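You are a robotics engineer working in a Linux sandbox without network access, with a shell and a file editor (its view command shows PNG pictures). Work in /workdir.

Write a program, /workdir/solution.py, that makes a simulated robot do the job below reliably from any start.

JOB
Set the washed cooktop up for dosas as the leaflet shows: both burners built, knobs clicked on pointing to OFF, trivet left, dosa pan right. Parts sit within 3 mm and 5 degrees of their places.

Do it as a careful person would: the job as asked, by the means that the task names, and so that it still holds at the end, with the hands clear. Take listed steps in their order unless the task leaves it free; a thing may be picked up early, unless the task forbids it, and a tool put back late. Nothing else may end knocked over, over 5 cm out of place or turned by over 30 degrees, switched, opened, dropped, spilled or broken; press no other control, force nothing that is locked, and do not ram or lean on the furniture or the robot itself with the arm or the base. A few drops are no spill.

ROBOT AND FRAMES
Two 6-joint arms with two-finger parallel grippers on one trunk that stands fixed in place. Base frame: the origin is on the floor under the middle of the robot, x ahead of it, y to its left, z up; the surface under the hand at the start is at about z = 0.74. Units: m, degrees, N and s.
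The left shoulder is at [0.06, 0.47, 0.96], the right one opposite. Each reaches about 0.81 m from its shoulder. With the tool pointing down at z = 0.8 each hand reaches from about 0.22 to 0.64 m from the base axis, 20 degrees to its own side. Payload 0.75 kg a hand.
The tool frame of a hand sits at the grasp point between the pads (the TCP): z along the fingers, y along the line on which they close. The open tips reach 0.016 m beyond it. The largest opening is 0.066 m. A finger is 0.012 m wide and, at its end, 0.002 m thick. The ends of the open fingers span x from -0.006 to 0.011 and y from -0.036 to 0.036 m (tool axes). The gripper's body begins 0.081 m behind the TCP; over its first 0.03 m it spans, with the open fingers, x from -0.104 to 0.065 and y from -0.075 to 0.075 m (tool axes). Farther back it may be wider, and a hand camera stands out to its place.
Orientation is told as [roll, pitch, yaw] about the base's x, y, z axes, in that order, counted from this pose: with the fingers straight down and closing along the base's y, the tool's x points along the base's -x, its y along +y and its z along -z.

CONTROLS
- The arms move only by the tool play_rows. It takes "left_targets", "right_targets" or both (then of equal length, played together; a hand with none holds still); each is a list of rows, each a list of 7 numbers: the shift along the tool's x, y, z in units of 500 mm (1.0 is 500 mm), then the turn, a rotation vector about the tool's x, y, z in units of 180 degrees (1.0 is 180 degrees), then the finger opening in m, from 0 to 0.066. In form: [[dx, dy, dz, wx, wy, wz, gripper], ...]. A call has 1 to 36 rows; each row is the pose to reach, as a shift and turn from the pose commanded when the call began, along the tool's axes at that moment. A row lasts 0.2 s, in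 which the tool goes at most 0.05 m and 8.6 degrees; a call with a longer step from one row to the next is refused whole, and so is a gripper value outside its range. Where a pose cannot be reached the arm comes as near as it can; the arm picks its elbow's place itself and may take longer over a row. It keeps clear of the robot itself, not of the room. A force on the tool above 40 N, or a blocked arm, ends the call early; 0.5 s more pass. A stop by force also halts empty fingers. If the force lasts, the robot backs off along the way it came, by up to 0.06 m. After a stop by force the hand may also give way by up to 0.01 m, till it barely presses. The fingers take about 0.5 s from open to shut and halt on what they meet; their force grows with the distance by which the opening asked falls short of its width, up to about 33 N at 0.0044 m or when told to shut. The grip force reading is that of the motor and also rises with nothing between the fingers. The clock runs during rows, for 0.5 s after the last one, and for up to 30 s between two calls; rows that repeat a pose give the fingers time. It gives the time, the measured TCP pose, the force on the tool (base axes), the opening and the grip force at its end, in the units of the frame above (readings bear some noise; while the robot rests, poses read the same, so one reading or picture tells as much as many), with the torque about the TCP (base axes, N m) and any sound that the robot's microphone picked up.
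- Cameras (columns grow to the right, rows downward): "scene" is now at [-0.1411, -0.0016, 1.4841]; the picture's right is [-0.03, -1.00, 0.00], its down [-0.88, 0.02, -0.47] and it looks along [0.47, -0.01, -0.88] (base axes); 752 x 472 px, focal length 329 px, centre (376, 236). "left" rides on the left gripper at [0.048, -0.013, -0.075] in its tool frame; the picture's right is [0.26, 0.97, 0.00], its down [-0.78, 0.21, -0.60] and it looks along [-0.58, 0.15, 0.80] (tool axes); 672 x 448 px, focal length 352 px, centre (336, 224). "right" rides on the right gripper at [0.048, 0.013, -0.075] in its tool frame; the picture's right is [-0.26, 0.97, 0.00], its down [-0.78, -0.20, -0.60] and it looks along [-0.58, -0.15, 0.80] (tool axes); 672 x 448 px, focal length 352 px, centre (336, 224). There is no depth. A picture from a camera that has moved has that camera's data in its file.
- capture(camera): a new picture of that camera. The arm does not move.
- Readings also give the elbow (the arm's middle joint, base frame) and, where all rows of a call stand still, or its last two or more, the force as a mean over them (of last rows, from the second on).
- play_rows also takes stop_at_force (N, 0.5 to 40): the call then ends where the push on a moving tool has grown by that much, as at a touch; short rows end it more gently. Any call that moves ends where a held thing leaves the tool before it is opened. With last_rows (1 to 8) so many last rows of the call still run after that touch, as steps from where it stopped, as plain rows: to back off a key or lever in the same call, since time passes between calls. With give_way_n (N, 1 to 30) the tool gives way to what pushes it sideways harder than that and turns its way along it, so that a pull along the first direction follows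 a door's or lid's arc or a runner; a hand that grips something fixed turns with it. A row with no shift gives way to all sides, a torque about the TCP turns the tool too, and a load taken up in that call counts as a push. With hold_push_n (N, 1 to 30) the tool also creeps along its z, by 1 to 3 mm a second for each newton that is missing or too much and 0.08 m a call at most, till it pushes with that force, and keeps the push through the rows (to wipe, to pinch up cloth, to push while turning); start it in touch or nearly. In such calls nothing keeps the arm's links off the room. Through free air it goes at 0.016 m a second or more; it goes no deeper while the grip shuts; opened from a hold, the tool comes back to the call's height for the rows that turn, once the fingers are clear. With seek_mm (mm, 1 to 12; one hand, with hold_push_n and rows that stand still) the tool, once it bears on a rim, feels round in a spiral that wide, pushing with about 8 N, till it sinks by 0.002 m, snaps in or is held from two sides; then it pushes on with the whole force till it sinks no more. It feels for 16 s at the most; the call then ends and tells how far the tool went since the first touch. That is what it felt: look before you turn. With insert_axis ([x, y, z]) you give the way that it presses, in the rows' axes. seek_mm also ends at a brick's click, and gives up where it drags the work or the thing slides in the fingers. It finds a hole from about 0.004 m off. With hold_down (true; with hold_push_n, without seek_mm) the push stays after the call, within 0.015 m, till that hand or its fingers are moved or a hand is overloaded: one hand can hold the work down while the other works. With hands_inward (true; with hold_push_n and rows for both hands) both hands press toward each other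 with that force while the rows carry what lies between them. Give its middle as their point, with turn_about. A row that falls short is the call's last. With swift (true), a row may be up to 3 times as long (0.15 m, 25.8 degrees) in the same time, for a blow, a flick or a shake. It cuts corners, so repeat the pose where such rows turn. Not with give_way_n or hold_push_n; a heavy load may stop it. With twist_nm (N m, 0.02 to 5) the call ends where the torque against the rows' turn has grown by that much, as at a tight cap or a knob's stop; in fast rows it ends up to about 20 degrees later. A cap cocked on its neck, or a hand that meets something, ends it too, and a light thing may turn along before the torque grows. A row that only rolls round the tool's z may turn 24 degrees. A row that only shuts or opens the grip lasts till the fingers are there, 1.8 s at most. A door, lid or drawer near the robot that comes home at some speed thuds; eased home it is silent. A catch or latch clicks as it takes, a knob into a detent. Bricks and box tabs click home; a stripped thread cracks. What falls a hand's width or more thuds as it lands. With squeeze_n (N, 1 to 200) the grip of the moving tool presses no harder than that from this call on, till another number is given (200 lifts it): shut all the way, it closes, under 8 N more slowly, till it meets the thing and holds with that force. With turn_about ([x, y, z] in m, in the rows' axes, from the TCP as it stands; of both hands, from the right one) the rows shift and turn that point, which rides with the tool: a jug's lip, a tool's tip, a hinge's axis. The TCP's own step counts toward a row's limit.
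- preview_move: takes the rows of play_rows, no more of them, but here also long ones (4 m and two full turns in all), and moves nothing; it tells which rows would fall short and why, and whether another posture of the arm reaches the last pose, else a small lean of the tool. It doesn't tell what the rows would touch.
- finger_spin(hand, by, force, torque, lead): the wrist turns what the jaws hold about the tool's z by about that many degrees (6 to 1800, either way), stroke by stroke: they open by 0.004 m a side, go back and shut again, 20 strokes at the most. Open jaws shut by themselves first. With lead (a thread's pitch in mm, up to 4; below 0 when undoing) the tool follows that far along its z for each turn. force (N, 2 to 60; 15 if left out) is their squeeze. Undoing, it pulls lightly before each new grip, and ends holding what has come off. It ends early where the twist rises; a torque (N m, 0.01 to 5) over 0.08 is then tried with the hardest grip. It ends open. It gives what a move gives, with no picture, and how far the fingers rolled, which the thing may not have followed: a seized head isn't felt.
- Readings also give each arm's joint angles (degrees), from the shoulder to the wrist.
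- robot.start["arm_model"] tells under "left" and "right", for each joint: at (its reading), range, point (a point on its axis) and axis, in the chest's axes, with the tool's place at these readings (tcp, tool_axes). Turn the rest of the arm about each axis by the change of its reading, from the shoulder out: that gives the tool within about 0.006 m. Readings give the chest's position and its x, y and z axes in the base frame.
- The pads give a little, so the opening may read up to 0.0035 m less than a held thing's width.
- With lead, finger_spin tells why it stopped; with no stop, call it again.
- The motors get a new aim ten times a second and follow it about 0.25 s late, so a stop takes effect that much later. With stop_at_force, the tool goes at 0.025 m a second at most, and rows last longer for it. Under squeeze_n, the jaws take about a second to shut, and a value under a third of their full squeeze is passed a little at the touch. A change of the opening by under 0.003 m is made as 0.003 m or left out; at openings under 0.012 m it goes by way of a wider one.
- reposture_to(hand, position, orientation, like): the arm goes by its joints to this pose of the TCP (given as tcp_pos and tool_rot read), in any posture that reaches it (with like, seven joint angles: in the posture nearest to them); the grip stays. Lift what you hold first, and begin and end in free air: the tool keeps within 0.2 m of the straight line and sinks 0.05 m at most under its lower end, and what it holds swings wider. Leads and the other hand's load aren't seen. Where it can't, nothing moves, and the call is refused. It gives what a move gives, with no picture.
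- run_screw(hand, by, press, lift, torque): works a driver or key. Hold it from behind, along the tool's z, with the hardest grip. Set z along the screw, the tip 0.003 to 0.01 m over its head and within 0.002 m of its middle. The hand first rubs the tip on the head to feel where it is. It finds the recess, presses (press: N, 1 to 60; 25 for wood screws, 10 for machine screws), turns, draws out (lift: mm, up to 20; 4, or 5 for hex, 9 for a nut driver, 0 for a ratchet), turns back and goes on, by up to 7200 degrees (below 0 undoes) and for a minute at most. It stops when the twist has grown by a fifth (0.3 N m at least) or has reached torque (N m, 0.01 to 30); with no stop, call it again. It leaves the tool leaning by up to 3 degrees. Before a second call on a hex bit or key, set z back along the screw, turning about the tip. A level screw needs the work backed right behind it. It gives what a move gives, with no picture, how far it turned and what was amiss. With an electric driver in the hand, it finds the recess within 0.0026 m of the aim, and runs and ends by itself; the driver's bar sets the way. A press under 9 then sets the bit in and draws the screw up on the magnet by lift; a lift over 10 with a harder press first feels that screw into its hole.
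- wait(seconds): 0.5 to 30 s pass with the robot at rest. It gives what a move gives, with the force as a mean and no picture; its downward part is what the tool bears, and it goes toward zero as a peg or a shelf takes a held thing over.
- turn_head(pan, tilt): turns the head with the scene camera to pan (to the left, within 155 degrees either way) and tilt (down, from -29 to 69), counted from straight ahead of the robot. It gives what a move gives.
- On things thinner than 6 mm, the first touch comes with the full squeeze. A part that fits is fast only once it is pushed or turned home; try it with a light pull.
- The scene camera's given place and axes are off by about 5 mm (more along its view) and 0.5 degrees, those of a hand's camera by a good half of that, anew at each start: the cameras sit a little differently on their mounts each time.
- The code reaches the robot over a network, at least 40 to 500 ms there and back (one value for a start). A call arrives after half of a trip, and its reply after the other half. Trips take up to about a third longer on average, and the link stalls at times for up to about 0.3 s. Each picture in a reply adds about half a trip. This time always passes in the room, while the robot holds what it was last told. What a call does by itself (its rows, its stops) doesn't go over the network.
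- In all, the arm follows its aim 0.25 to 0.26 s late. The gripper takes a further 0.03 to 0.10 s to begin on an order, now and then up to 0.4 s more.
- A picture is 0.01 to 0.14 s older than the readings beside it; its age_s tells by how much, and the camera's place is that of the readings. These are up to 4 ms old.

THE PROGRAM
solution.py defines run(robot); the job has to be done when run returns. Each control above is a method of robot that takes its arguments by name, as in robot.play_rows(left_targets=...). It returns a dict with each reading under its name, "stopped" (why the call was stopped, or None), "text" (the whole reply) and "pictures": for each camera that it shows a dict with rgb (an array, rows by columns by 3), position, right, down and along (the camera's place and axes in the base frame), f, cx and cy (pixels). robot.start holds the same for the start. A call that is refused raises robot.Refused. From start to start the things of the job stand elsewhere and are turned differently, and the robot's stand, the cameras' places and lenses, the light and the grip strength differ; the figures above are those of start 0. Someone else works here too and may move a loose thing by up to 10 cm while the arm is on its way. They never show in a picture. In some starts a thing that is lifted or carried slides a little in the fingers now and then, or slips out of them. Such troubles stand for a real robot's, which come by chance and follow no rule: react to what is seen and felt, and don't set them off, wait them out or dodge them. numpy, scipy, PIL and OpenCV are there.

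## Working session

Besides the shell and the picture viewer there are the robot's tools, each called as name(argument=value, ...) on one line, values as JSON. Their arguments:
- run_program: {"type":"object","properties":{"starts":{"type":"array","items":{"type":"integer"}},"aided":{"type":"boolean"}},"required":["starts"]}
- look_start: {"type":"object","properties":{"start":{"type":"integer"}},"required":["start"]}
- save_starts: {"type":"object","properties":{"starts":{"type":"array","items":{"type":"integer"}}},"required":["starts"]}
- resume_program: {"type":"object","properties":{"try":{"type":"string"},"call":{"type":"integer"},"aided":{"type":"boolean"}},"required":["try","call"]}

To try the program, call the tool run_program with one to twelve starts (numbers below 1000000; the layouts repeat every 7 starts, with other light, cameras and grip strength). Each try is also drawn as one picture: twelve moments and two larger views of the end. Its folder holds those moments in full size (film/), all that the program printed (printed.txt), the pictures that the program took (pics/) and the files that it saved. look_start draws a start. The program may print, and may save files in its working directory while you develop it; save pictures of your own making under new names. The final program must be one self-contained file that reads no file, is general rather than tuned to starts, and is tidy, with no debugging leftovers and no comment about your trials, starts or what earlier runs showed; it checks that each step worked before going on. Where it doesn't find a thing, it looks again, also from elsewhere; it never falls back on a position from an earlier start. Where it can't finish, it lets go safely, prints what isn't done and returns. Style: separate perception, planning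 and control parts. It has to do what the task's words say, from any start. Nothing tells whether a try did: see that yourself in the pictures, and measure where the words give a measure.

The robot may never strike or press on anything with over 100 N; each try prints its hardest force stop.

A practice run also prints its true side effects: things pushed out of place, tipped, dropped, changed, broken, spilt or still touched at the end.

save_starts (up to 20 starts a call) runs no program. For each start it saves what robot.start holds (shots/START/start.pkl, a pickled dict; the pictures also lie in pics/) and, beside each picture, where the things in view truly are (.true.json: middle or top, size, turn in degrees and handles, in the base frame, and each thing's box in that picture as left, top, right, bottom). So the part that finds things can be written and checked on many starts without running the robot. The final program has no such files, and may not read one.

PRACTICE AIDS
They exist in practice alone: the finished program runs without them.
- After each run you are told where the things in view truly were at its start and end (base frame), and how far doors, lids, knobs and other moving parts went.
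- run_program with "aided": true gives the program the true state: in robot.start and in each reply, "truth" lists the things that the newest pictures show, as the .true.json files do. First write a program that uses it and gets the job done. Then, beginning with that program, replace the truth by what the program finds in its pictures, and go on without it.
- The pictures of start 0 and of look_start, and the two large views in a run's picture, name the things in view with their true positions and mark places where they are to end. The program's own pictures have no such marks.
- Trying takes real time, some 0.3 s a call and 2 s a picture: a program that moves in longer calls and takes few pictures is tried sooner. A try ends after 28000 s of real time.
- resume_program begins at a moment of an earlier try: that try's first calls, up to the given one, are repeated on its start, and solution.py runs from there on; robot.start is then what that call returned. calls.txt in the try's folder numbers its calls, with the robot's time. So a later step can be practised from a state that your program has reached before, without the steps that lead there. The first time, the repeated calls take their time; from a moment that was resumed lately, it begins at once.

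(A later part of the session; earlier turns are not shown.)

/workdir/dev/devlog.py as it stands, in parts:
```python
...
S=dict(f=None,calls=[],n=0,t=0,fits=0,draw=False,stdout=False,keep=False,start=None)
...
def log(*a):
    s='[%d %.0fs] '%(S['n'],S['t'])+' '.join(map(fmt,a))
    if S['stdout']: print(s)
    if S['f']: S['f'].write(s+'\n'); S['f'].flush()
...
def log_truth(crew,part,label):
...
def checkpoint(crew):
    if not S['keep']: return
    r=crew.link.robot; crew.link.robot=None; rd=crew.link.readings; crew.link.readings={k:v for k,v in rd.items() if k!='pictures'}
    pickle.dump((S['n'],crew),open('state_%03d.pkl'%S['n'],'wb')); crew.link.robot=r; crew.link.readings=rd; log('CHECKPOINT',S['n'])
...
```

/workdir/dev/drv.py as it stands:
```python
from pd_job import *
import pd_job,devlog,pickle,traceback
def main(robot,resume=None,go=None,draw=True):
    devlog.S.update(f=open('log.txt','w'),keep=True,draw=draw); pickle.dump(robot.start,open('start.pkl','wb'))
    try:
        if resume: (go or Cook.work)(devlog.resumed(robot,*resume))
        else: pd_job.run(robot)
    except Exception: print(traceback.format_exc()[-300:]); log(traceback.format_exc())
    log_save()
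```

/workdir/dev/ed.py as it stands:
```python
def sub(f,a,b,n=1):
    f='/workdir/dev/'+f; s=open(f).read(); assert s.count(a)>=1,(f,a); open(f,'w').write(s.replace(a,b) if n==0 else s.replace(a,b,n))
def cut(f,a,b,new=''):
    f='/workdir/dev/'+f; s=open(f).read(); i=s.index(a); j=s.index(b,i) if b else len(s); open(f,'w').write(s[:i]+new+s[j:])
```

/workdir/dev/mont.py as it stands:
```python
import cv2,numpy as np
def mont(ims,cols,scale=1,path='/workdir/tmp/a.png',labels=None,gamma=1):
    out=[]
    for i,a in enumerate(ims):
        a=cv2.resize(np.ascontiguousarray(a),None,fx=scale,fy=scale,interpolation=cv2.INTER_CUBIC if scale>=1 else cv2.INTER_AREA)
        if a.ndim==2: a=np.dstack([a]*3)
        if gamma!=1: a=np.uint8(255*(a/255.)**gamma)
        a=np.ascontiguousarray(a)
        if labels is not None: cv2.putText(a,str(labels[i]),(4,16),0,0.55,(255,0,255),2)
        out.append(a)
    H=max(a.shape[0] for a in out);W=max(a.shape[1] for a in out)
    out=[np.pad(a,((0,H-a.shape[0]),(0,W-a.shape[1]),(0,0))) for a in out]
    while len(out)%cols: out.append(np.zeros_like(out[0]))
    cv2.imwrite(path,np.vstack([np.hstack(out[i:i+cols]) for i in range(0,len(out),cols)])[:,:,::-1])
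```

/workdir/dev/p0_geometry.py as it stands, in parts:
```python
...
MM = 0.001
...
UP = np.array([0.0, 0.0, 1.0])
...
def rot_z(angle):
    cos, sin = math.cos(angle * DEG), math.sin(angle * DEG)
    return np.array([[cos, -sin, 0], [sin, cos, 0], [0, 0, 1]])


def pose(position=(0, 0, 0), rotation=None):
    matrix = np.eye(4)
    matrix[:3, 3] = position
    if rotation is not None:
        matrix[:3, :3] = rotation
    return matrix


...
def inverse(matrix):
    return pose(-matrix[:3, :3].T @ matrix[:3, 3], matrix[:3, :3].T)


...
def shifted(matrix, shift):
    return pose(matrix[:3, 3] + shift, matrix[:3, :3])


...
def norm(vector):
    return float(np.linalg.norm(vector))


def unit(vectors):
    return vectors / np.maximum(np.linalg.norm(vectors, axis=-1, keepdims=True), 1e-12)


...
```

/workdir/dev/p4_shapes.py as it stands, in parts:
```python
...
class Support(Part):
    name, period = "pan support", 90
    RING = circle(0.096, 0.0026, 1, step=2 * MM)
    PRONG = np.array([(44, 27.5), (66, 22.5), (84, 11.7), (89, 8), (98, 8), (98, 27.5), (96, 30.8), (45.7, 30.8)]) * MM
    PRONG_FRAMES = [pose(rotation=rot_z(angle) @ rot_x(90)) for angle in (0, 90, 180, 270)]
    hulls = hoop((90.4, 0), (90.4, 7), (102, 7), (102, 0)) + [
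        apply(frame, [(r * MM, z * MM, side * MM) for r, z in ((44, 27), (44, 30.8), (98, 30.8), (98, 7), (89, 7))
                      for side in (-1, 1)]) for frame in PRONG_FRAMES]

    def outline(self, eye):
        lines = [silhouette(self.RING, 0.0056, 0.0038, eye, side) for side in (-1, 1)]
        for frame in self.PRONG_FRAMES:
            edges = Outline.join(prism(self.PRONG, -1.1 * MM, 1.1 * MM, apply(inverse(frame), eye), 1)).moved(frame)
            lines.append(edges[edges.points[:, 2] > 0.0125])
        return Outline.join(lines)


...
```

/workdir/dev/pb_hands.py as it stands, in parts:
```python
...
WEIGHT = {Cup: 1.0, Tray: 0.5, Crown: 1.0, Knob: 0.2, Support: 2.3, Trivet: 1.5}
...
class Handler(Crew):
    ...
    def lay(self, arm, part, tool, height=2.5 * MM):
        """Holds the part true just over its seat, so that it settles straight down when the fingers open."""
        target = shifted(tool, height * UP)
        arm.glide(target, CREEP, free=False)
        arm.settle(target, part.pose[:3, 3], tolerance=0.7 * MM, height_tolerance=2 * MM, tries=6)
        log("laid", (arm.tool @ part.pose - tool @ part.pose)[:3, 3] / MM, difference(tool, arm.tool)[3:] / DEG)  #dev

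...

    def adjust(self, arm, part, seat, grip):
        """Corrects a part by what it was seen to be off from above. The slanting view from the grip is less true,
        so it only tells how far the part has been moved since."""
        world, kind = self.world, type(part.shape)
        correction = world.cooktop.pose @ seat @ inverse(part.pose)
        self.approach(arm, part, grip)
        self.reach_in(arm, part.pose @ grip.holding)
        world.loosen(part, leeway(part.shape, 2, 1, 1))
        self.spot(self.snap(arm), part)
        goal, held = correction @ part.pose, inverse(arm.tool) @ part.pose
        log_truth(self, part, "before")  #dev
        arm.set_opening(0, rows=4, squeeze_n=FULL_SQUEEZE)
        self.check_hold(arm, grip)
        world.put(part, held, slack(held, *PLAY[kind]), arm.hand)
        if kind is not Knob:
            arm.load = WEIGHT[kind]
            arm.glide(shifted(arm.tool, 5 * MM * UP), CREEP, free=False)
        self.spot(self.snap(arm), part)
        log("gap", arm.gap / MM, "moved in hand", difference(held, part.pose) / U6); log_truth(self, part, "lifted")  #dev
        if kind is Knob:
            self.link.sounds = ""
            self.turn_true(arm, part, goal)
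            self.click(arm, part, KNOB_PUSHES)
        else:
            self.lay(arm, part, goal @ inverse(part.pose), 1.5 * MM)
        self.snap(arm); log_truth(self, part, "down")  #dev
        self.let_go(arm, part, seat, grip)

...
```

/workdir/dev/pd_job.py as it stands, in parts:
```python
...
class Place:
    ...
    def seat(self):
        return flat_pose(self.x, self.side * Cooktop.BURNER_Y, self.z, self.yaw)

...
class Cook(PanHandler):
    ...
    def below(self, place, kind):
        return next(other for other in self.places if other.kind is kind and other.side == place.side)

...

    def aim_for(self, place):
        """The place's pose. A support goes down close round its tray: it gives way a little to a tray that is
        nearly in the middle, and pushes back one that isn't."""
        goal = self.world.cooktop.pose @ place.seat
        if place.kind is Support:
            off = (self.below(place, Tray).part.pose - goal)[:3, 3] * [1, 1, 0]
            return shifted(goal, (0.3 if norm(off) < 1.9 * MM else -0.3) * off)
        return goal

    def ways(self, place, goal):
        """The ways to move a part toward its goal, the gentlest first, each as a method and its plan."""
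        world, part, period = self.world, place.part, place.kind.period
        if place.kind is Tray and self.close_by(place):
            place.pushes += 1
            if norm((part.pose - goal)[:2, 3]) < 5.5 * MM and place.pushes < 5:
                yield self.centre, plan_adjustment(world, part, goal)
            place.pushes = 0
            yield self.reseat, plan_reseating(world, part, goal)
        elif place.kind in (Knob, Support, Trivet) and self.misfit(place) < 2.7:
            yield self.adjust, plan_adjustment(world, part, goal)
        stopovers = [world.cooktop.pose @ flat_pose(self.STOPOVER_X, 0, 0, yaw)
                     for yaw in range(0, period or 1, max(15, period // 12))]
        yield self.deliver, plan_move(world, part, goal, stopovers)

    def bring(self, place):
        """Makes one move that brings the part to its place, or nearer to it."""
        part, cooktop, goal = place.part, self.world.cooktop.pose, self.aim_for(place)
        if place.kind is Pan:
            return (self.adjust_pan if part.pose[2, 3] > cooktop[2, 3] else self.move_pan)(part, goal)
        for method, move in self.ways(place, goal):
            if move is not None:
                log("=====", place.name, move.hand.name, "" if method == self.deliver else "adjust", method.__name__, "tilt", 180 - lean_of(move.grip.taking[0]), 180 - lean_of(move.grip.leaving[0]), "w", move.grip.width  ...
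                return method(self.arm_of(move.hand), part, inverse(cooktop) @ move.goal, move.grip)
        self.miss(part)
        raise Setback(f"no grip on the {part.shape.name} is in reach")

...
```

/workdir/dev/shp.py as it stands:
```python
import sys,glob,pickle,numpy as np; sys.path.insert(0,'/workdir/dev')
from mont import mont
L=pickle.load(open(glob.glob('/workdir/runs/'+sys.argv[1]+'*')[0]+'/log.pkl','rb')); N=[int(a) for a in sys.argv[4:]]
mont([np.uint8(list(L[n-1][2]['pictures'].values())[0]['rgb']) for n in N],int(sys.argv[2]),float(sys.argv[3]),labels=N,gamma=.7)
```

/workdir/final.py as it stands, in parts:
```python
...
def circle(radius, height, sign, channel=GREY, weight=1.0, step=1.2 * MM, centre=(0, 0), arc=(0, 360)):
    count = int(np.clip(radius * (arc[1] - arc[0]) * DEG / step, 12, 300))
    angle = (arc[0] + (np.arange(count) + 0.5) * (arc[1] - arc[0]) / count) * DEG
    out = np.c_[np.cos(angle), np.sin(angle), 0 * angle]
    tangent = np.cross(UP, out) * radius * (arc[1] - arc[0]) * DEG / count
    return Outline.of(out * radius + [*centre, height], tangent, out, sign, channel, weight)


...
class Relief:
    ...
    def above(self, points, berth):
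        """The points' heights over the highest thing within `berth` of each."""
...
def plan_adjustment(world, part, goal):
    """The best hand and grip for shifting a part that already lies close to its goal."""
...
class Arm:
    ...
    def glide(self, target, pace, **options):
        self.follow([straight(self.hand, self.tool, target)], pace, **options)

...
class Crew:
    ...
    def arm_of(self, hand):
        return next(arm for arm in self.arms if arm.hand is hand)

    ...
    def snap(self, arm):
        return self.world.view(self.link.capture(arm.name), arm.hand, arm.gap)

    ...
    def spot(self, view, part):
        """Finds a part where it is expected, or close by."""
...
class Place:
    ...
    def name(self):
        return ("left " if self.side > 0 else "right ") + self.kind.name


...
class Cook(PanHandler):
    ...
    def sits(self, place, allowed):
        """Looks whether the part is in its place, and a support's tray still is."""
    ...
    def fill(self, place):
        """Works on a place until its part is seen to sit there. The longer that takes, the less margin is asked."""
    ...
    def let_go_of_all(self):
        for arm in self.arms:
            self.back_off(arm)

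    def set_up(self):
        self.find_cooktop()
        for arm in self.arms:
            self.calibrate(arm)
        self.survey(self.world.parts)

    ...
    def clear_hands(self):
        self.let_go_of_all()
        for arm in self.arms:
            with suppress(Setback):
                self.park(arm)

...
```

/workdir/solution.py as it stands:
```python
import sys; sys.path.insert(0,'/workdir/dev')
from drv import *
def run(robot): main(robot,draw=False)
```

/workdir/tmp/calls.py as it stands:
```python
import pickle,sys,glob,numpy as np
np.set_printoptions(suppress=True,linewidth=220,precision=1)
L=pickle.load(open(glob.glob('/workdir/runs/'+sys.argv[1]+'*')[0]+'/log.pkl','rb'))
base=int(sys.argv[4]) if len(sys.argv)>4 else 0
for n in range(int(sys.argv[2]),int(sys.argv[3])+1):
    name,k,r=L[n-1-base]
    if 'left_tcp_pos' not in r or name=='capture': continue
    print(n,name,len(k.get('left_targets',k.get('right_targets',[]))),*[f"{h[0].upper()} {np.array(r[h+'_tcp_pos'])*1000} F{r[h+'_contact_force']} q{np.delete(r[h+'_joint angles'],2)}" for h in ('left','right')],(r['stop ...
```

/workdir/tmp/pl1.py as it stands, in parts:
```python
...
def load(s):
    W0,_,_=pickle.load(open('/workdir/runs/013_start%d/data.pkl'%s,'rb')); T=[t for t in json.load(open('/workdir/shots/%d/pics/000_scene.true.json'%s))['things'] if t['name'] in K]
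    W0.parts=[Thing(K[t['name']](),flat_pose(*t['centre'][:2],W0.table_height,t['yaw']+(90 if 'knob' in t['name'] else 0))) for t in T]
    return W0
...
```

```bash
cd /workdir/dev; python3 - <<'E'
from ed import *
sub('pb_hands.py','''    def adjust(self, arm, part, seat, grip):
        """Corrects a part by what it was seen to be off from above. The slanting view from the grip is less true,
        so it only tells how far the part has been moved since."""''','''    def adjust(self, arm, part, seat, grip, via=()):
        """Corrects a part by what it was seen to be off from above. The slanting view from the grip is less true,
        so it only tells how far the part has been moved since. It is lifted, or slid `via` shifts from its seat."""''')
sub('pb_hands.py','''        if kind is not Knob:
            arm.load = WEIGHT[kind]
            arm.glide(shifted(arm.tool, 5 * MM * UP), CREEP, free=False)
        self.spot(self.snap(arm), part)
''','''        if kind is not Knob and not via:
            arm.load = WEIGHT[kind]
            arm.glide(shifted(arm.tool, 5 * MM * UP), CREEP, free=False)
        self.spot(self.snap(arm), part)
''')
sub('pb_hands.py','''        else:
            self.lay(arm, part, goal @ inverse(part.pose), 1.5 * MM)
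''','''        else:
            for shift in via:
                self.lay(arm, part, shifted(goal, shift) @ inverse(part.pose), 0)
                self.snap(arm); log_truth(self, part, "via")  #dev
            self.lay(arm, part, goal @ inverse(part.pose), 0 if via else 1.5 * MM)
''')
cut('pd_job.py','    def aim_for(self, place):','    def ways(','''    def tray_offset(self, place):
        tray = self.below(place, Tray)
        return (tray.part.pose - self.world.cooktop.pose @ tray.seat)[:3, 3] * [1, 1, 0]

    def aim_for(self, place):
        """The place's pose. A support goes down close round its tray, so it gives way a little to that."""
        goal = self.world.cooktop.pose @ place.seat
        return shifted(goal, 0.3 * self.tray_offset(place)) if place.kind is Support else goal

''')
sub('pd_job.py','''            yield self.adjust, plan_adjustment(world, part, goal)
''','''            if place.kind is Support and norm(off := self.tray_offset(place)) > 1.8 * MM:
                around_tray_and_back = (off, -Support.CLEARANCE * unit(off))
                yield partial(self.adjust, via=around_tray_and_back), plan_adjustment(world, part, shifted(goal, -0.3 * off))
            yield self.adjust, plan_adjustment(world, part, goal)
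''')
sub('pd_job.py','method.__name__,','getattr(method, "__name__", "shove"),')
sub('p4_shapes.py','''    RING = circle(0.096''','''    CLEARANCE = 2 * MM  # round a tray
    RING = circle(0.096''')
E
grep -n "^from\|^import" p0_geometry.py; cd ..; grep CHECKPOINT runs/077_start{58,60,62,65}/log.txt | tr '\n' ' '
```

```text
1:import copy
2:import math
3:from contextlib import suppress
4:from dataclasses import dataclass, replace
5:from functools import cached_property, reduce
6:from itertools import groupby, product
8:import cv2
9:import numpy as np
10:from scipy.linalg import block_diag
11:from scipy.spatial.transform import Rotation
12:from devlog import log, log_fit, log_call, log_save, log_truth, log_misfit, U6, checkpoint  #dev
runs/077_start58/log.txt:[31 84s] CHECKPOINT 31 runs/077_start58/log.txt:[51 161s] CHECKPOINT 51 runs/077_start58/log.txt:[73 216s] CHECKPOINT 73 runs/077_start58/log.txt:[133 377s] CHECKPOINT 133 runs/077_start58/log.txt:[190 526s] CHECKPOINT 190 runs/077_start58/log.txt:[211 580s] CHECKPOINT 211 runs/077_start58/log.txt:[232 632s] CHECKPOINT 232 runs/077_start58/log.txt:[262 701s] CHECKPOINT 262 runs/077_start58/log.txt:[293 768s] CHECKPOINT 293 runs/077_start58/log.txt:[338 873s] CHECKPOINT 338 runs/077_start60/log.txt:[31 90s] CHECKPOINT 31 runs/077_start60/log.txt:[52 172s] CHECKPOINT 52 runs/077_start60/log.txt:[75 233s] CHECKPOINT 75 runs/077_start60/log.txt:[115 349s] CHECKPOINT 115 runs/077_start60/log.txt:[138 414s] CHECKPOINT 138 runs/077_start60/log.txt:[162 473s] CHECKPOINT 162 runs/077_start60/log.txt:[187 537s] CHECKPOINT 187 runs/077_start60/log.txt:[215 604s] CHECKPOINT 215 runs/077_start60/log.txt:[248 685s] CHECKPOINT 248 runs/077_start60/log.txt:[290 792s] CHECKPOINT 290 runs/077_start60/log.txt:[312 854s] CHECKPOINT 312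 runs/077_start60/log.txt:[351 966s] CHECKPOINT 351 runs/077_start60/log.txt:[394 1072s] CHECKPOINT 394 runs/077_start60/log.txt:[407 1123s] CHECKPOINT 407 runs/077_start60/log.txt:[415 1150s] CHECKPOINT 415 runs/077_start60/log.txt:[424 1177s] CHECKPOINT 424 runs/077_start62/log.txt:[31 80s] CHECKPOINT 31 runs/077_start62/log.txt:[50 150s] CHECKPOINT 50 runs/077_start62/log.txt:[73 208s] CHECKPOINT 73 runs/077_start62/log.txt:[134 356s] CHECKPOINT 134 runs/077_start62/log.txt:[159 421s] CHECKPOINT 159 runs/077_start62/log.txt:[179 469s] CHECKPOINT 179 runs/077_start62/log.txt:[200 516s] CHECKPOINT 200 runs/077_start62/log.txt:[232 585s] CHECKPOINT 232 runs/077_start62/log.txt:[263 647s] CHECKPOINT 263 runs/077_start62/log.txt:[302 734s] CHECKPOINT 302 runs/077_start62/log.txt:[326 791s] CHECKPOINT 326 runs/077_start62/log.txt:[365 886s] CHECKPOINT 365 runs/077_start62/log.txt:[408 980s] CHECKPOINT 408 runs/077_start62/log.txt:[422 1029s] CHECKPOINT 422 runs/077_start62/log.txt:[431 1054s] CHECKPOINT 431 runs/077_start62/log.txt:[440 1079s] CHECKPOINT 440 runs/077_start65/log.txt:[31 84s] CHECKPOINT 31 runs/077_start65/log.txt:[65 193s] CHECKPOINT 65 runs/077_start65/log.txt:[87 248s] CHECKPOINT 87 runs/077_start65/log.txt:[113 318s] CHECKPOINT 113 runs/077_start65/log.txt:[173 470s] CHECKPOINT 173 runs/077_start65/log.txt:[195 525s] CHECKPOINT 195 runs/077_start65/log.txt:[217 577s] CHECKPOINT 217 runs/077_start65/log.txt:[247 646s] CHECKPOINT 247 runs/077_start65/log.txt:[279 714s] CHECKPOINT 279 runs/077_start65/log.txt:[321 812s] CHECKPOINT 321 runs/077_start65/log.txt:[343 869s] CHECKPOINT 343 runs/077_start65/log.txt:[382 964s] CHECKPOINT 382 runs/077_start65/log.txt:[412 1034s] CHECKPOINT 412 runs/077_start65/log.txt:[426 1084s] CHECKPOINT 426 runs/077_start65/log.txt:[434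 1109s] CHECKPOINT 434 runs/077_start65/log.txt:[443 1135s] CHECKPOINT 443 
```

```bash
cd /workdir; sed -i 's/^from functools import cached_property, reduce/from functools import cached_property, partial, reduce/' dev/p0_geometry.py
cat > tmp/t_shove.py <<'E'
import sys; sys.path.insert(0,'/workdir/dev')
from drv import *
def go(robot):
    c=Cook(robot); c.set_up(); rng=np.random.default_rng(int(abs(robot.start['left_tcp_pos'][0])*1e4)+1); c.TRIES=7
    for place in c.places[:6]+c.places[8:10]: c.fill(place)
    checkpoint(c)
    for place in c.places[8:10]*3:
        try:
            part=place.part; goal=c.world.cooktop.pose@place.seat; c.seated.discard(part)
            m=plan_adjustment(c.world,part,goal); arm=c.arm_of(m.hand)
            d=rng.choice([0.005,0.006,0.007,0.009,0.012]); a=rng.uniform(-180,180); s=d*rot_z(a)[:,0]
            log('===== inject',d/MM,a)
            c.adjust(arm,part,inverse(c.world.cooktop.pose)@shifted(m.goal,s),m.grip,via=(0*s,)); c.sits(place,1)
            o=c.tray_offset(place)/MM; so=(part.pose-goal)[:3,3]/MM; n=devlog.S['n']
            c.fill(place); print(place.name[:5],d/MM,round(a),'tray',o[:2].round(1),'sup',so.round(1),'sep %.1f'%norm((o-so)[:2]),'ok after',devlog.S['n']-n,'calls',(c.tray_offset(place)/MM)[:2].round(1),((part.pose-goal)[:3,3]/MM).round(1))
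        except (Setback,Impasse,AttributeError) as e: print(place.name,d,a,e); c.let_go_of_all()
    c.clear_hands()
def run(robot):
    pd_job.run=go; main(robot,draw=False)
E
cp tmp/t_shove.py solution.py
```

```text
(no output)
```

run_program(starts=[0,2,3,4], aided=true)

```text
start 0: the program ran to its end; ended at 1553 s after 657 calls; force stops 0; side effects: none; picture: runs/078_start0/film.png
truly, at the start (base frame, m): burner cup middle [0.351, 0.064, 0.777], turned -77.0 degrees; washed drip tray middle [0.29, 0.222, 0.747], turned -92.0 degrees; brass burner crown middle [0.352, -0.121, 0.748], turned -120.0 degrees; washed pan support middle [0.586, 0.337, 0.755], turned -59.0 degrees; burner cup middle [0.34, -0.023, 0.776], turned -108.0 degrees; washed drip tray middle [0.32, -0.55, 0.747], turned -99.0 degrees; brass burner crown middle [0.257, -0.075, 0.748], turned -92.0 degrees; washed pan support middle [0.412, 0.473, 0.755], turned -39.0 degrees; washed trivet middle [0.291, -0.299, 0.745], turned -61.0 degrees; washed dosa pan middle [0.672, -0.513, 0.753], turned 2.0 degrees; cooktop knob middle [0.249, 0.061, 0.756], turned -30.0 degrees; cooktop knob middle [0.232, -0.158, 0.756], turned -165.0 degrees
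truly, at the end (base frame, m): burner cup middle [0.585, 0.085, 0.8], turned -128.0 degrees; washed drip tray middle [0.585, 0.085, 0.83], turned -74.0 degrees; brass burner crown middle [0.585, -0.184, 0.838], turned -110.0 degrees; washed pan support middle [0.585, -0.186, 0.85], turned -45.0 degrees; burner cup middle [0.585, -0.185, 0.8], turned -60.0 degrees; washed drip tray middle [0.584, -0.185, 0.83], turned 104.0 degrees; brass burner crown middle [0.585, 0.085, 0.838], turned -24.0 degrees; washed pan support middle [0.584, 0.084, 0.85], turned 135.0 degrees; washed trivet middle [0.291, -0.299, 0.745], turned -61.0 degrees; washed dosa pan middle [0.672, -0.513, 0.753], turned 2.0 degrees; cooktop knob middle [0.249, 0.061, 0.756], turned -30.0 degrees; cooktop knob middle [0.232, -0.158, 0.756], turned -165.0 degrees
right 7.0 65 tray [2.2 3.5] sup [ 2.5  5.8 -0.1] sep 2.4 ok after 69 calls [0.9 1.3] [ 0.3 -0.5  0.6]
left  7.0 -154 tray [-3.7 -0.5] sup [-5.5 -2.5  0.2] sep 2.8 ok after 30 calls [ 0.7 -0.8] [0.1 0.1 0.1]
right 7.0 131 tray [-2.9  2.7] sup [-3.3  5.   0.2] sep 2.4 ok after 27 calls [0.2 0.6] [0.2 0.  0.2]
left  7.0 -27 tray [ 4.2 -1.9] sup [ 5.4 -2.  -0. ] sep 1.2 ok after 29 calls [1.4 1.2] [0.4 1.1 0.3]
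right 9.0 172 tray [-4.6  0.6] sup [-7.1  1.   0.1] sep 2.5 ok after 23 calls [-0.8  0.4] [ 0.5 -0.4  0.4]
left  5.0 103 tray [-0.5  4.3] sup [-1.3  5.8 -0. ] sep 1.7 ok after 31 calls [ 0.8 -0.3] [-0.4 -0.6  0.1]

start 2: the program ran to its end; ended at 1268 s after 574 calls; force stops 0; side effects: none; picture: runs/078_start2/film.png
truly, at the start (base frame, m): burner cup middle [0.385, 0.119, 0.776], turned -100.0 degrees; washed drip tray middle [0.328, 0.26, 0.747], turned -88.0 degrees; brass burner crown middle [0.384, -0.092, 0.748], turned -91.0 degrees; washed pan support middle [0.646, 0.378, 0.755], turned -80.0 degrees; burner cup middle [0.39, 0.034, 0.776], turned -87.0 degrees; washed drip tray middle [0.327, -0.429, 0.747], turned -85.0 degrees; brass burner crown middle [0.261, -0.017, 0.748], turned -84.0 degrees; washed pan support middle [0.396, 0.511, 0.755], turned -36.0 degrees; washed trivet middle [0.314, -0.242, 0.745], turned -110.0 degrees; washed dosa pan middle [0.645, -0.43, 0.753], turned -12.0 degrees; cooktop knob middle [0.3, 0.107, 0.756], turned -21.0 degrees; cooktop knob middle [0.289, -0.121, 0.756], turned -160.0 degrees
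truly, at the end (base frame, m): burner cup middle [0.635, 0.135, 0.8], turned -130.0 degrees; washed drip tray middle [0.635, 0.134, 0.83], turned 58.0 degrees; brass burner crown middle [0.635, -0.135, 0.838], turned -31.0 degrees; washed pan support middle [0.636, -0.135, 0.85], turned -135.0 degrees; burner cup middle [0.635, -0.135, 0.8], turned -67.0 degrees; washed drip tray middle [0.636, -0.136, 0.83], turned -32.0 degrees; brass burner crown middle [0.635, 0.135, 0.838], turned 46.0 degrees; washed pan support middle [0.635, 0.135, 0.85], turned 135.0 degrees; washed trivet middle [0.314, -0.242, 0.745], turned -110.0 degrees; washed dosa pan middle [0.645, -0.43, 0.753], turned -12.0 degrees; cooktop knob middle [0.3, 0.107, 0.756], turned -21.0 degrees; cooktop knob middle [0.289, -0.121, 0.756], turned -160.0 degrees
right 7.0 -140 tray [-2.8 -2.8] sup [-4.5 -3.9 -0.1] sep 2.0 ok after 26 calls [0.9 0.1] [ 0.8 -0.3 -0. ]
left  6.0 175 tray [-1.9 -0.5] sup [-5.9  0.6  0.8] sep 4.2 ok after 17 calls [-2.  -0.3] [-0.5 -0.1  0.4]
right 6.0 29 tray [3.2 2.9] sup [4.4 2.3 0.2] sep 1.3 ok after 26 calls [0.4 0.2] [ 0.6 -0.6  0.3]
left  9.0 -43 tray [ 3.  -3.1] sup [ 5.3 -4.2  0.6] sep 2.5 ok after 25 calls [1.8 0.1] [ 1.1 -0.3  0.2]
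right 5.0 103 tray [-1.   2.5] sup [-1.8  4.5  0.1] sep 2.1 ok after 31 calls [ 1.5 -0.8] [ 1.4 -0.   0.5]
left  12.0 157 tray [-4.1  1.4] sup [-7.1  1.6  0.5] sep 3.0 ok after 26 calls [-0.1 -1.1] [ 0.  -0.3  0.2]

start 3: the program ran to its end; ended at 1623 s after 631 calls; force stops 0; side effects: none; picture: runs/078_start3/film.png
truly, at the start (base frame, m): burner cup middle [0.321, 0.06, 0.776], turned -89.0 degrees; washed drip tray middle [0.28, 0.222, 0.747], turned -91.0 degrees; brass burner crown middle [0.354, -0.118, 0.748], turned -124.0 degrees; washed pan support middle [0.704, 0.391, 0.755], turned -58.0 degrees; burner cup middle [0.351, -0.016, 0.777], turned -91.0 degrees; washed drip tray middle [0.287, -0.525, 0.747], turned -97.0 degrees; brass burner crown middle [0.229, -0.074, 0.748], turned -80.0 degrees; washed pan support middle [0.37, 0.474, 0.755], turned -35.0 degrees; washed trivet middle [0.28, -0.293, 0.745], turned -90.0 degrees; washed dosa pan middle [0.615, -0.484, 0.753], turned -17.0 degrees; cooktop knob middle [0.237, 0.041, 0.756], turned -27.0 degrees; cooktop knob middle [0.232, -0.176, 0.756], turned -172.0 degrees
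truly, at the end (base frame, m): burner cup middle [0.585, 0.085, 0.8], turned -108.0 degrees; washed drip tray middle [0.584, 0.085, 0.83], turned -68.0 degrees; brass burner crown middle [0.586, -0.185, 0.838], turned -124.0 degrees; washed pan support middle [0.579, -0.188, 0.85], turned -135.0 degrees; burner cup middle [0.585, -0.185, 0.8], turned -41.0 degrees; washed drip tray middle [0.581, -0.187, 0.83], turned 77.0 degrees; brass burner crown middle [0.584, 0.085, 0.838], turned 30.0 degrees; washed pan support middle [0.585, 0.085, 0.85], turned 135.0 degrees; washed trivet middle [0.28, -0.293, 0.745], turned -90.0 degrees; washed dosa pan middle [0.615, -0.484, 0.753], turned -17.0 degrees; cooktop knob middle [0.237, 0.041, 0.756], turned -27.0 degrees; cooktop knob middle [0.232, -0.176, 0.756], turned -172.0 degrees
right pan support 0.009 -78.32730919799528 the pan support is not where it was put
left  6.0 -53 tray [ 2.1 -3.1] sup [ 3.1 -3.7  0.4] sep 1.1 ok after 33 calls [-0.4  0.5] [0.3 1.  0.2]
right 9.0 61 tray [ 1.2 -3.6] sup [4.6 8.3 1.3] sep 12.4 ok after 85 calls [0.9 1.2] [0.2 0.1 0.2]
left  6.0 115 tray [-2.2  2.8] sup [-2.2  5.6  0.5] sep 2.9 ok after 28 calls [ 0.7 -0. ] [-0.6  0.7  0.3]
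right pan support 0.012 -127.87917627224859 the hand is blocked
left  7.0 -5 tray [ 4.4 -1.6] sup [ 6.  -0.4  0.4] sep 2.1 ok after 57 calls [-0.3  0.4] [-0.1  0.   0.3]

start 4: the program ran to its end; ended at 1223 s after 490 calls; force stops 0; side effects: none; picture: runs/078_start4/film.png
truly, at the start (base frame, m): burner cup middle [0.372, 0.129, 0.776], turned -101.0 degrees; washed drip tray middle [0.322, 0.268, 0.747], turned -90.0 degrees; brass burner crown middle [0.375, -0.067, 0.748], turned -125.0 degrees; washed pan support middle [0.702, 0.396, 0.755], turned -62.0 degrees; burner cup middle [0.375, 0.034, 0.776], turned -85.0 degrees; washed drip tray middle [0.336, -0.459, 0.747], turned -90.0 degrees; brass burner crown middle [0.288, -0.023, 0.748], turned -95.0 degrees; washed pan support middle [0.4, 0.527, 0.755], turned -42.0 degrees; washed trivet middle [0.293, -0.246, 0.745], turned -95.0 degrees; washed dosa pan middle [0.648, -0.463, 0.753], turned 7.0 degrees; cooktop knob middle [0.291, 0.063, 0.756], turned -36.0 degrees; cooktop knob middle [0.272, -0.107, 0.756], turned -175.0 degrees
truly, at the end (base frame, m): burner cup middle [0.636, 0.135, 0.8], turned -132.0 degrees; washed drip tray middle [0.631, 0.138, 0.831], turned 58.0 degrees; brass burner crown middle [0.635, -0.135, 0.838], turned -66.0 degrees; washed pan support middle [0.636, -0.135, 0.85], turned -134.0 degrees; burner cup middle [0.635, -0.135, 0.8], turned -54.0 degrees; washed drip tray middle [0.635, -0.136, 0.83], turned -19.0 degrees; brass burner crown middle [0.635, 0.135, 0.838], turned -45.0 degrees; washed pan support middle [0.629, 0.139, 0.85], turned 134.0 degrees; washed trivet middle [0.293, -0.246, 0.745], turned -95.0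 degrees; washed dosa pan middle [0.648, -0.463, 0.753], turned 7.0 degrees; cooktop knob middle [0.291, 0.063, 0.756], turned -36.0 degrees; cooktop knob middle [0.272, -0.107, 0.756], turned -175.0 degrees
right 7.0 -168 tray [-3.2 -0.2] sup [-5.4 -0.9  0.3] sep 2.3 ok after 25 calls [1.1 0.4] [0.6 0.4 0.4]
left  7.0 93 tray [0.3 4.2] sup [0.4 6.8 0.6] sep 2.6 ok after 26 calls [0.3 0.5] [-0.3  0.1  0.3]
right 12.0 103 tray [1.5 3.3] sup [-2.8 12.3  2. ] sep 10.0 ok after 51 calls [ 0.6 -0. ] [ 0.3 -1.   0.4]
left pan support 0.012 -150.95937444482405 the hand is blocked
right 9.0 25 tray [4.2 1.3] sup [5.9 1.8 0.3] sep 1.8 ok after 32 calls [ 0.3 -1.1] [ 1.1 -0.8  0.4]
left pan support 0.012 115.93564922031351 the hand is blocked
```

```bash
cd /workdir; grep "=====\|MISFIT\|SETBACK\|MISSING\|STOP\|WIDER\|CHECKP" runs/078_start3/log.txt | sed -n '/CHECKP/,$p' | cut -c1-130 | head -34; grep "=====\|MISFIT\|SETBACK\|MISSING\|STOP\|WIDER\|CHECKP" runs/078_start0/log.txt | sed -n '/CHECKP/,$p' | cut -c1-130 | head -14
```

```text
[289 805s] CHECKPOINT 289
[289 805s] ===== inject 9 -78.3
[321 878s] MISSING pan support [ 585.78 -192.09  835.29]
[321 878s] ===== inject 6 -52.7
[341 927s] MISFIT left pan support [-0.65 -5.01  0.52] lean 0.0864 yaw 0.225
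[341 927s] MISFIT left drip tray [ 2.13 -3.15  1.33] lean 0.299 yaw 0
[347 954s] MISFIT left pan support [-0.68 -4.99  0.5 ] lean 0.107 yaw 0.229
[347 954s] MISFIT left drip tray [ 2.12 -3.3   1.45] lean 0.305 yaw 0
[347 954s] ===== left pan support left adjust shove tilt 30 30 w 53.5 cost 1.83 goal [  0. 135.   1.] -135
[374 1012s] MISFIT left pan support [0.76 0.46 0.42] lean 0.108 yaw -0.0155
[374 1012s] MISFIT left drip tray [-0.43  0.49  1.53] lean 0.304 yaw 0
[374 1012s] ===== inject 9 61.5
[393 1060s] MISFIT right pan support [8.96 2.37 1.53] lean 0.919 yaw -0.159
[393 1060s] MISFIT right drip tray [ 1.22 -3.57  0.48] lean 0.83 yaw 0
[395 1063s] MISFIT right pan support [9.04 2.45 1.56] lean 0.923 yaw -0.125
[395 1063s] MISFIT right drip tray [ 1.24 -3.41  0.73] lean 0.927 yaw 0
[395 1063s] ===== right pan support right  deliver tilt 0 0 w 53.5 cost 0.674 goal [   0.37 -136.02    1.  ] 45
[417 1116s] MISFIT right pan support [-0.84 -0.5   1.14] lean 0.581 yaw -0.285
[417 1116s] MISFIT right drip tray [ 1.31 -3.42  0.84] lean 0.919 yaw 0
[417 1116s] ===== right pan support right adjust shove tilt 0 0 w 53.5 cost 0.327 goal [   0. -135.    1.] 45
[437 1159s] SETBACK the hand is blocked
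[438 1161s] MISSING pan support [ 585.01 -185.49  834.86]
[450 1202s] MISFIT right pan support [-1.07 -1.46  0.05] lean 0.0377 yaw 0.0482
[450 1202s] MISFIT right drip tray [ 1.   -2.2   0.98] lean 0.861 yaw 0
[450 1202s] ===== right pan support right adjust shove tilt 0 0 w 53.5 cost 0.327 goal [   0. -135.    1.] 45
[455 1215s] SETBACK too deep -4.02
[478 1259s] MISFIT right pan support [ 0.31 -0.42  0.16] lean 0.0843 yaw 0.335
[478 1259s] MISFIT right drip tray [0.87 1.19 1.13] lean 0.837 yaw 0
[478 1259s] ===== inject 6 115
[503 1317s] MISFIT left pan support [2.56 5.57 0.43] lean 0.022 yaw 0.42
[503 1317s] MISFIT left drip tray [-2.19  2.76  1.45] lean 0.376 yaw 0
[505 1320s] MISFIT left pan support [2.55 5.55 0.63] lean 0.0197 yaw 0.419
[505 1320s] MISFIT left drip tray [-2.01  3.88  1.51] lean 0.4 yaw 0
[505 1320s] ===== left pan support left adjust shove tilt 24 24 w 53.5 cost 1.64 goal [ -0. 135.   1.] -135
[292 793s] CHECKPOINT 292
[292 793s] ===== inject 7 65.4
[319 851s] MISFIT right pan support [6.19 2.36 0.08] lean 0.0944 yaw -0.0603
[319 851s] MISFIT right drip tray [2.23 3.47 1.1 ] lean 0.107 yaw 0
[321 854s] MISFIT right pan support [6.19 2.32 0.02] lean 0.133 yaw -0.0607
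[321 854s] MISFIT right drip tray [2.36 3.55 1.21] lean 0.133 yaw 0
[321 854s] ===== right pan support right adjust shove tilt 0 0 w 53.5 cost 0.343 goal [   0. -135.    1.] 45
[339 891s] SETBACK the hand is blocked
[340 892s] MISSING pan support [ 593.55 -182.87  838.9 ]
[347 912s] MISFIT right pan support [3.09 1.9  0.6 ] lean 0.118 yaw 0.26
[347 912s] MISFIT right drip tray [3.19 3.69 1.34] lean 0.109 yaw 0
[347 912s] ===== right pan support right adjust shove tilt 0 0 w 53.5 cost 0.331 goal [   0. -135.    1.] 45
[362 943s] SETBACK the hand is blocked
[363 945s] MISSING pan support [ 593.43 -183.53  840.23]
```

```bash
cd /workdir; grep -v "settle\|sighting\|short" runs/078_start3/log.txt | awk -F'[][ ]' '($2>=300 && $2<=321)' | cut -c1-190 | grep -v "cooktop\|crown\|cup"; cat dev/p5_world.py | sed -n '/def observe/,/^    def [a-z_]*(self, view, thing):/p' | head -70
```

```text
[306 847s] laid [-0.73  1.95 -0.1 ] [ 0.25 -0.92 -0.16]
[307 847s] INHAND via true [ 4.27 72.45 10.62] est [ 3.82 72.69 10.73]
[307 847s] TRUTH via Support [ 585. -192.  850.] z [835. 866.] yaw -135 tilt 0 | est-true [-0.52  2.07 -0.05] dyaw 0.332 lean 0.948
[314 863s] laid [-0.8   1.5   0.17] [ 0.14 -0.63 -0.06]
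[315 863s] INHAND down true [ 4.62 72.83  9.89] est [ 3.82 72.69 10.73]
[315 863s] TRUTH down Support [ 585. -192.  851.] z [835. 867.] yaw -135 tilt 0 | est-true [-0.54  1.54 -0.78] dyaw 0.231 lean 0.634
[319 874s]   fit right pan support  BAD sup 0.137 len 711 sur 2.58 [-2.01  5.57 -0.39  0.78  0.36  1.94] sd [0.18 0.2  0.45 0.34 0.36 0.23]
[321 878s]   fit right pan support  BAD sup 0.12 len 642 sur 1.82 [-1.76  4.32 -0.32  0.47 -0.2   0.21] sd [0.21 0.15 0.52 0.44 0.43 0.33]
[321 878s]   fit right pan support  BAD sup 0.275 len 710 sur 3.88 [  1.44  -0.54 -17.69   0.89   8.41   0.23] sd [0.17 0.15 0.23 0.33 0.3  0.26]
[321 878s]   fit right pan support  BAD sup 0.322 len 689 sur 4.1 [-1.14 37.1   5.97  7.8   2.73  4.38] sd [0.14 0.14 0.42 0.24 0.28 0.24]
[321 878s] MISSING pan support [ 585.78 -192.09  835.29]
[321 878s] ===== inject 6 -52.7
    def observe(self, view, thing, strictness=1.0):
        """Looks for the thing where it is expected and, if it shows there, takes in what is seen."""
        expected, covariance, slopes = self.predict(view, thing)
        mask = self.mask_for(view, thing)
        fit = locate(view.picture, thing.shape, expected, covariance, mask)
        good = fit.support >= strictness * thing.shape.least_support and fit.length >= 12 and fit.surprise < 5.5
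        log_fit(self, view, thing, expected, fit, mask, good)  #dev
        if not good:
            return None
        if fit.surprise > 0.5 and norm(difference(expected, fit.pose)[:3]) > 5 * MM:
            self.correct(self.covariance @ slopes.T @ np.linalg.solve(covariance, difference(expected, fit.pose)))
            expected, covariance, slopes = self.predict(view, thing)
            fit = refine(view.picture, thing.shape, fit.pose, expected, covariance, mask, (2, 1.5))
        gain = self.covariance @ slopes.T @ np.linalg.inv(covariance)
        self.correct(gain @ difference(expected, fit.pose))
        self.covariance -= gain @ (covariance - fit.covariance) @ gain.T
        self.covariance = (self.covariance + self.covariance.T) / 2
        return fit

    def correct(self, step):
        for camera in self.cameras:
            camera.errors += step[self.span[camera]]
        for thing in [self.cooktop] + self.parts:
            if thing.pose is not None:
                thing.pose = thing.pose @ nudge(step[self.span[thing]])
```

```bash
cd /workdir; python3 dev/shp.py 078_start3 3 0.62 315 319 321; python3 - <<E
import pickle
L=pickle.load(open('runs/078_start3/log.pkl','rb'))
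for n in (315,319,321):
    print(n,[(t['centre'],t['yaw'],t['tilt']) for t in L[n-1][2]['truth'] if 'support' in t['name'] and t['centre'][1]<-0.1])
E
python3 tmp/calls.py 078_start3 314 320 | cut -c1-30,110-260
```

```text
315 [([0.585, -0.192, 0.851], -135.0, 0)]
319 [([0.621, -0.16, 0.852], -144.0, 1)]
321 [([0.621, -0.16, 0.852], -144.0, 1)]
314 play_rows 7 L [ 280.5  522245.3  861.5] F[3.1, 3.4, -0.1] q[25.8 40.8 66.2 -1.4 73.6 71.3] 
316 play_rows 4 L [ 280.5  522245.5  861.4] F[1.3, 0.3, 0.0] q[25.8 40.8 66.2 -1.5 73.6 71.4] 
317 play_rows 12 L [ 280.5  52-250.9  896.3] F[1.2, 0.8, -4.1] q[25.3 38.7 63.  -1.6 79.2 71.4] 
318 play_rows 20 L [ 280.4  52 -184.3 1018.5] F[-0.5, 0.5, -2.0] q[ 30.   26.4  65.4  -2.5  58.8 153.6] 
320 play_rows 10 L [ 280.4  52171.6 1066.1] F[6.6, 5.1, 2.5] q[ 35.2  11.8  82.4  -7.8  46.5 145.9] 
```

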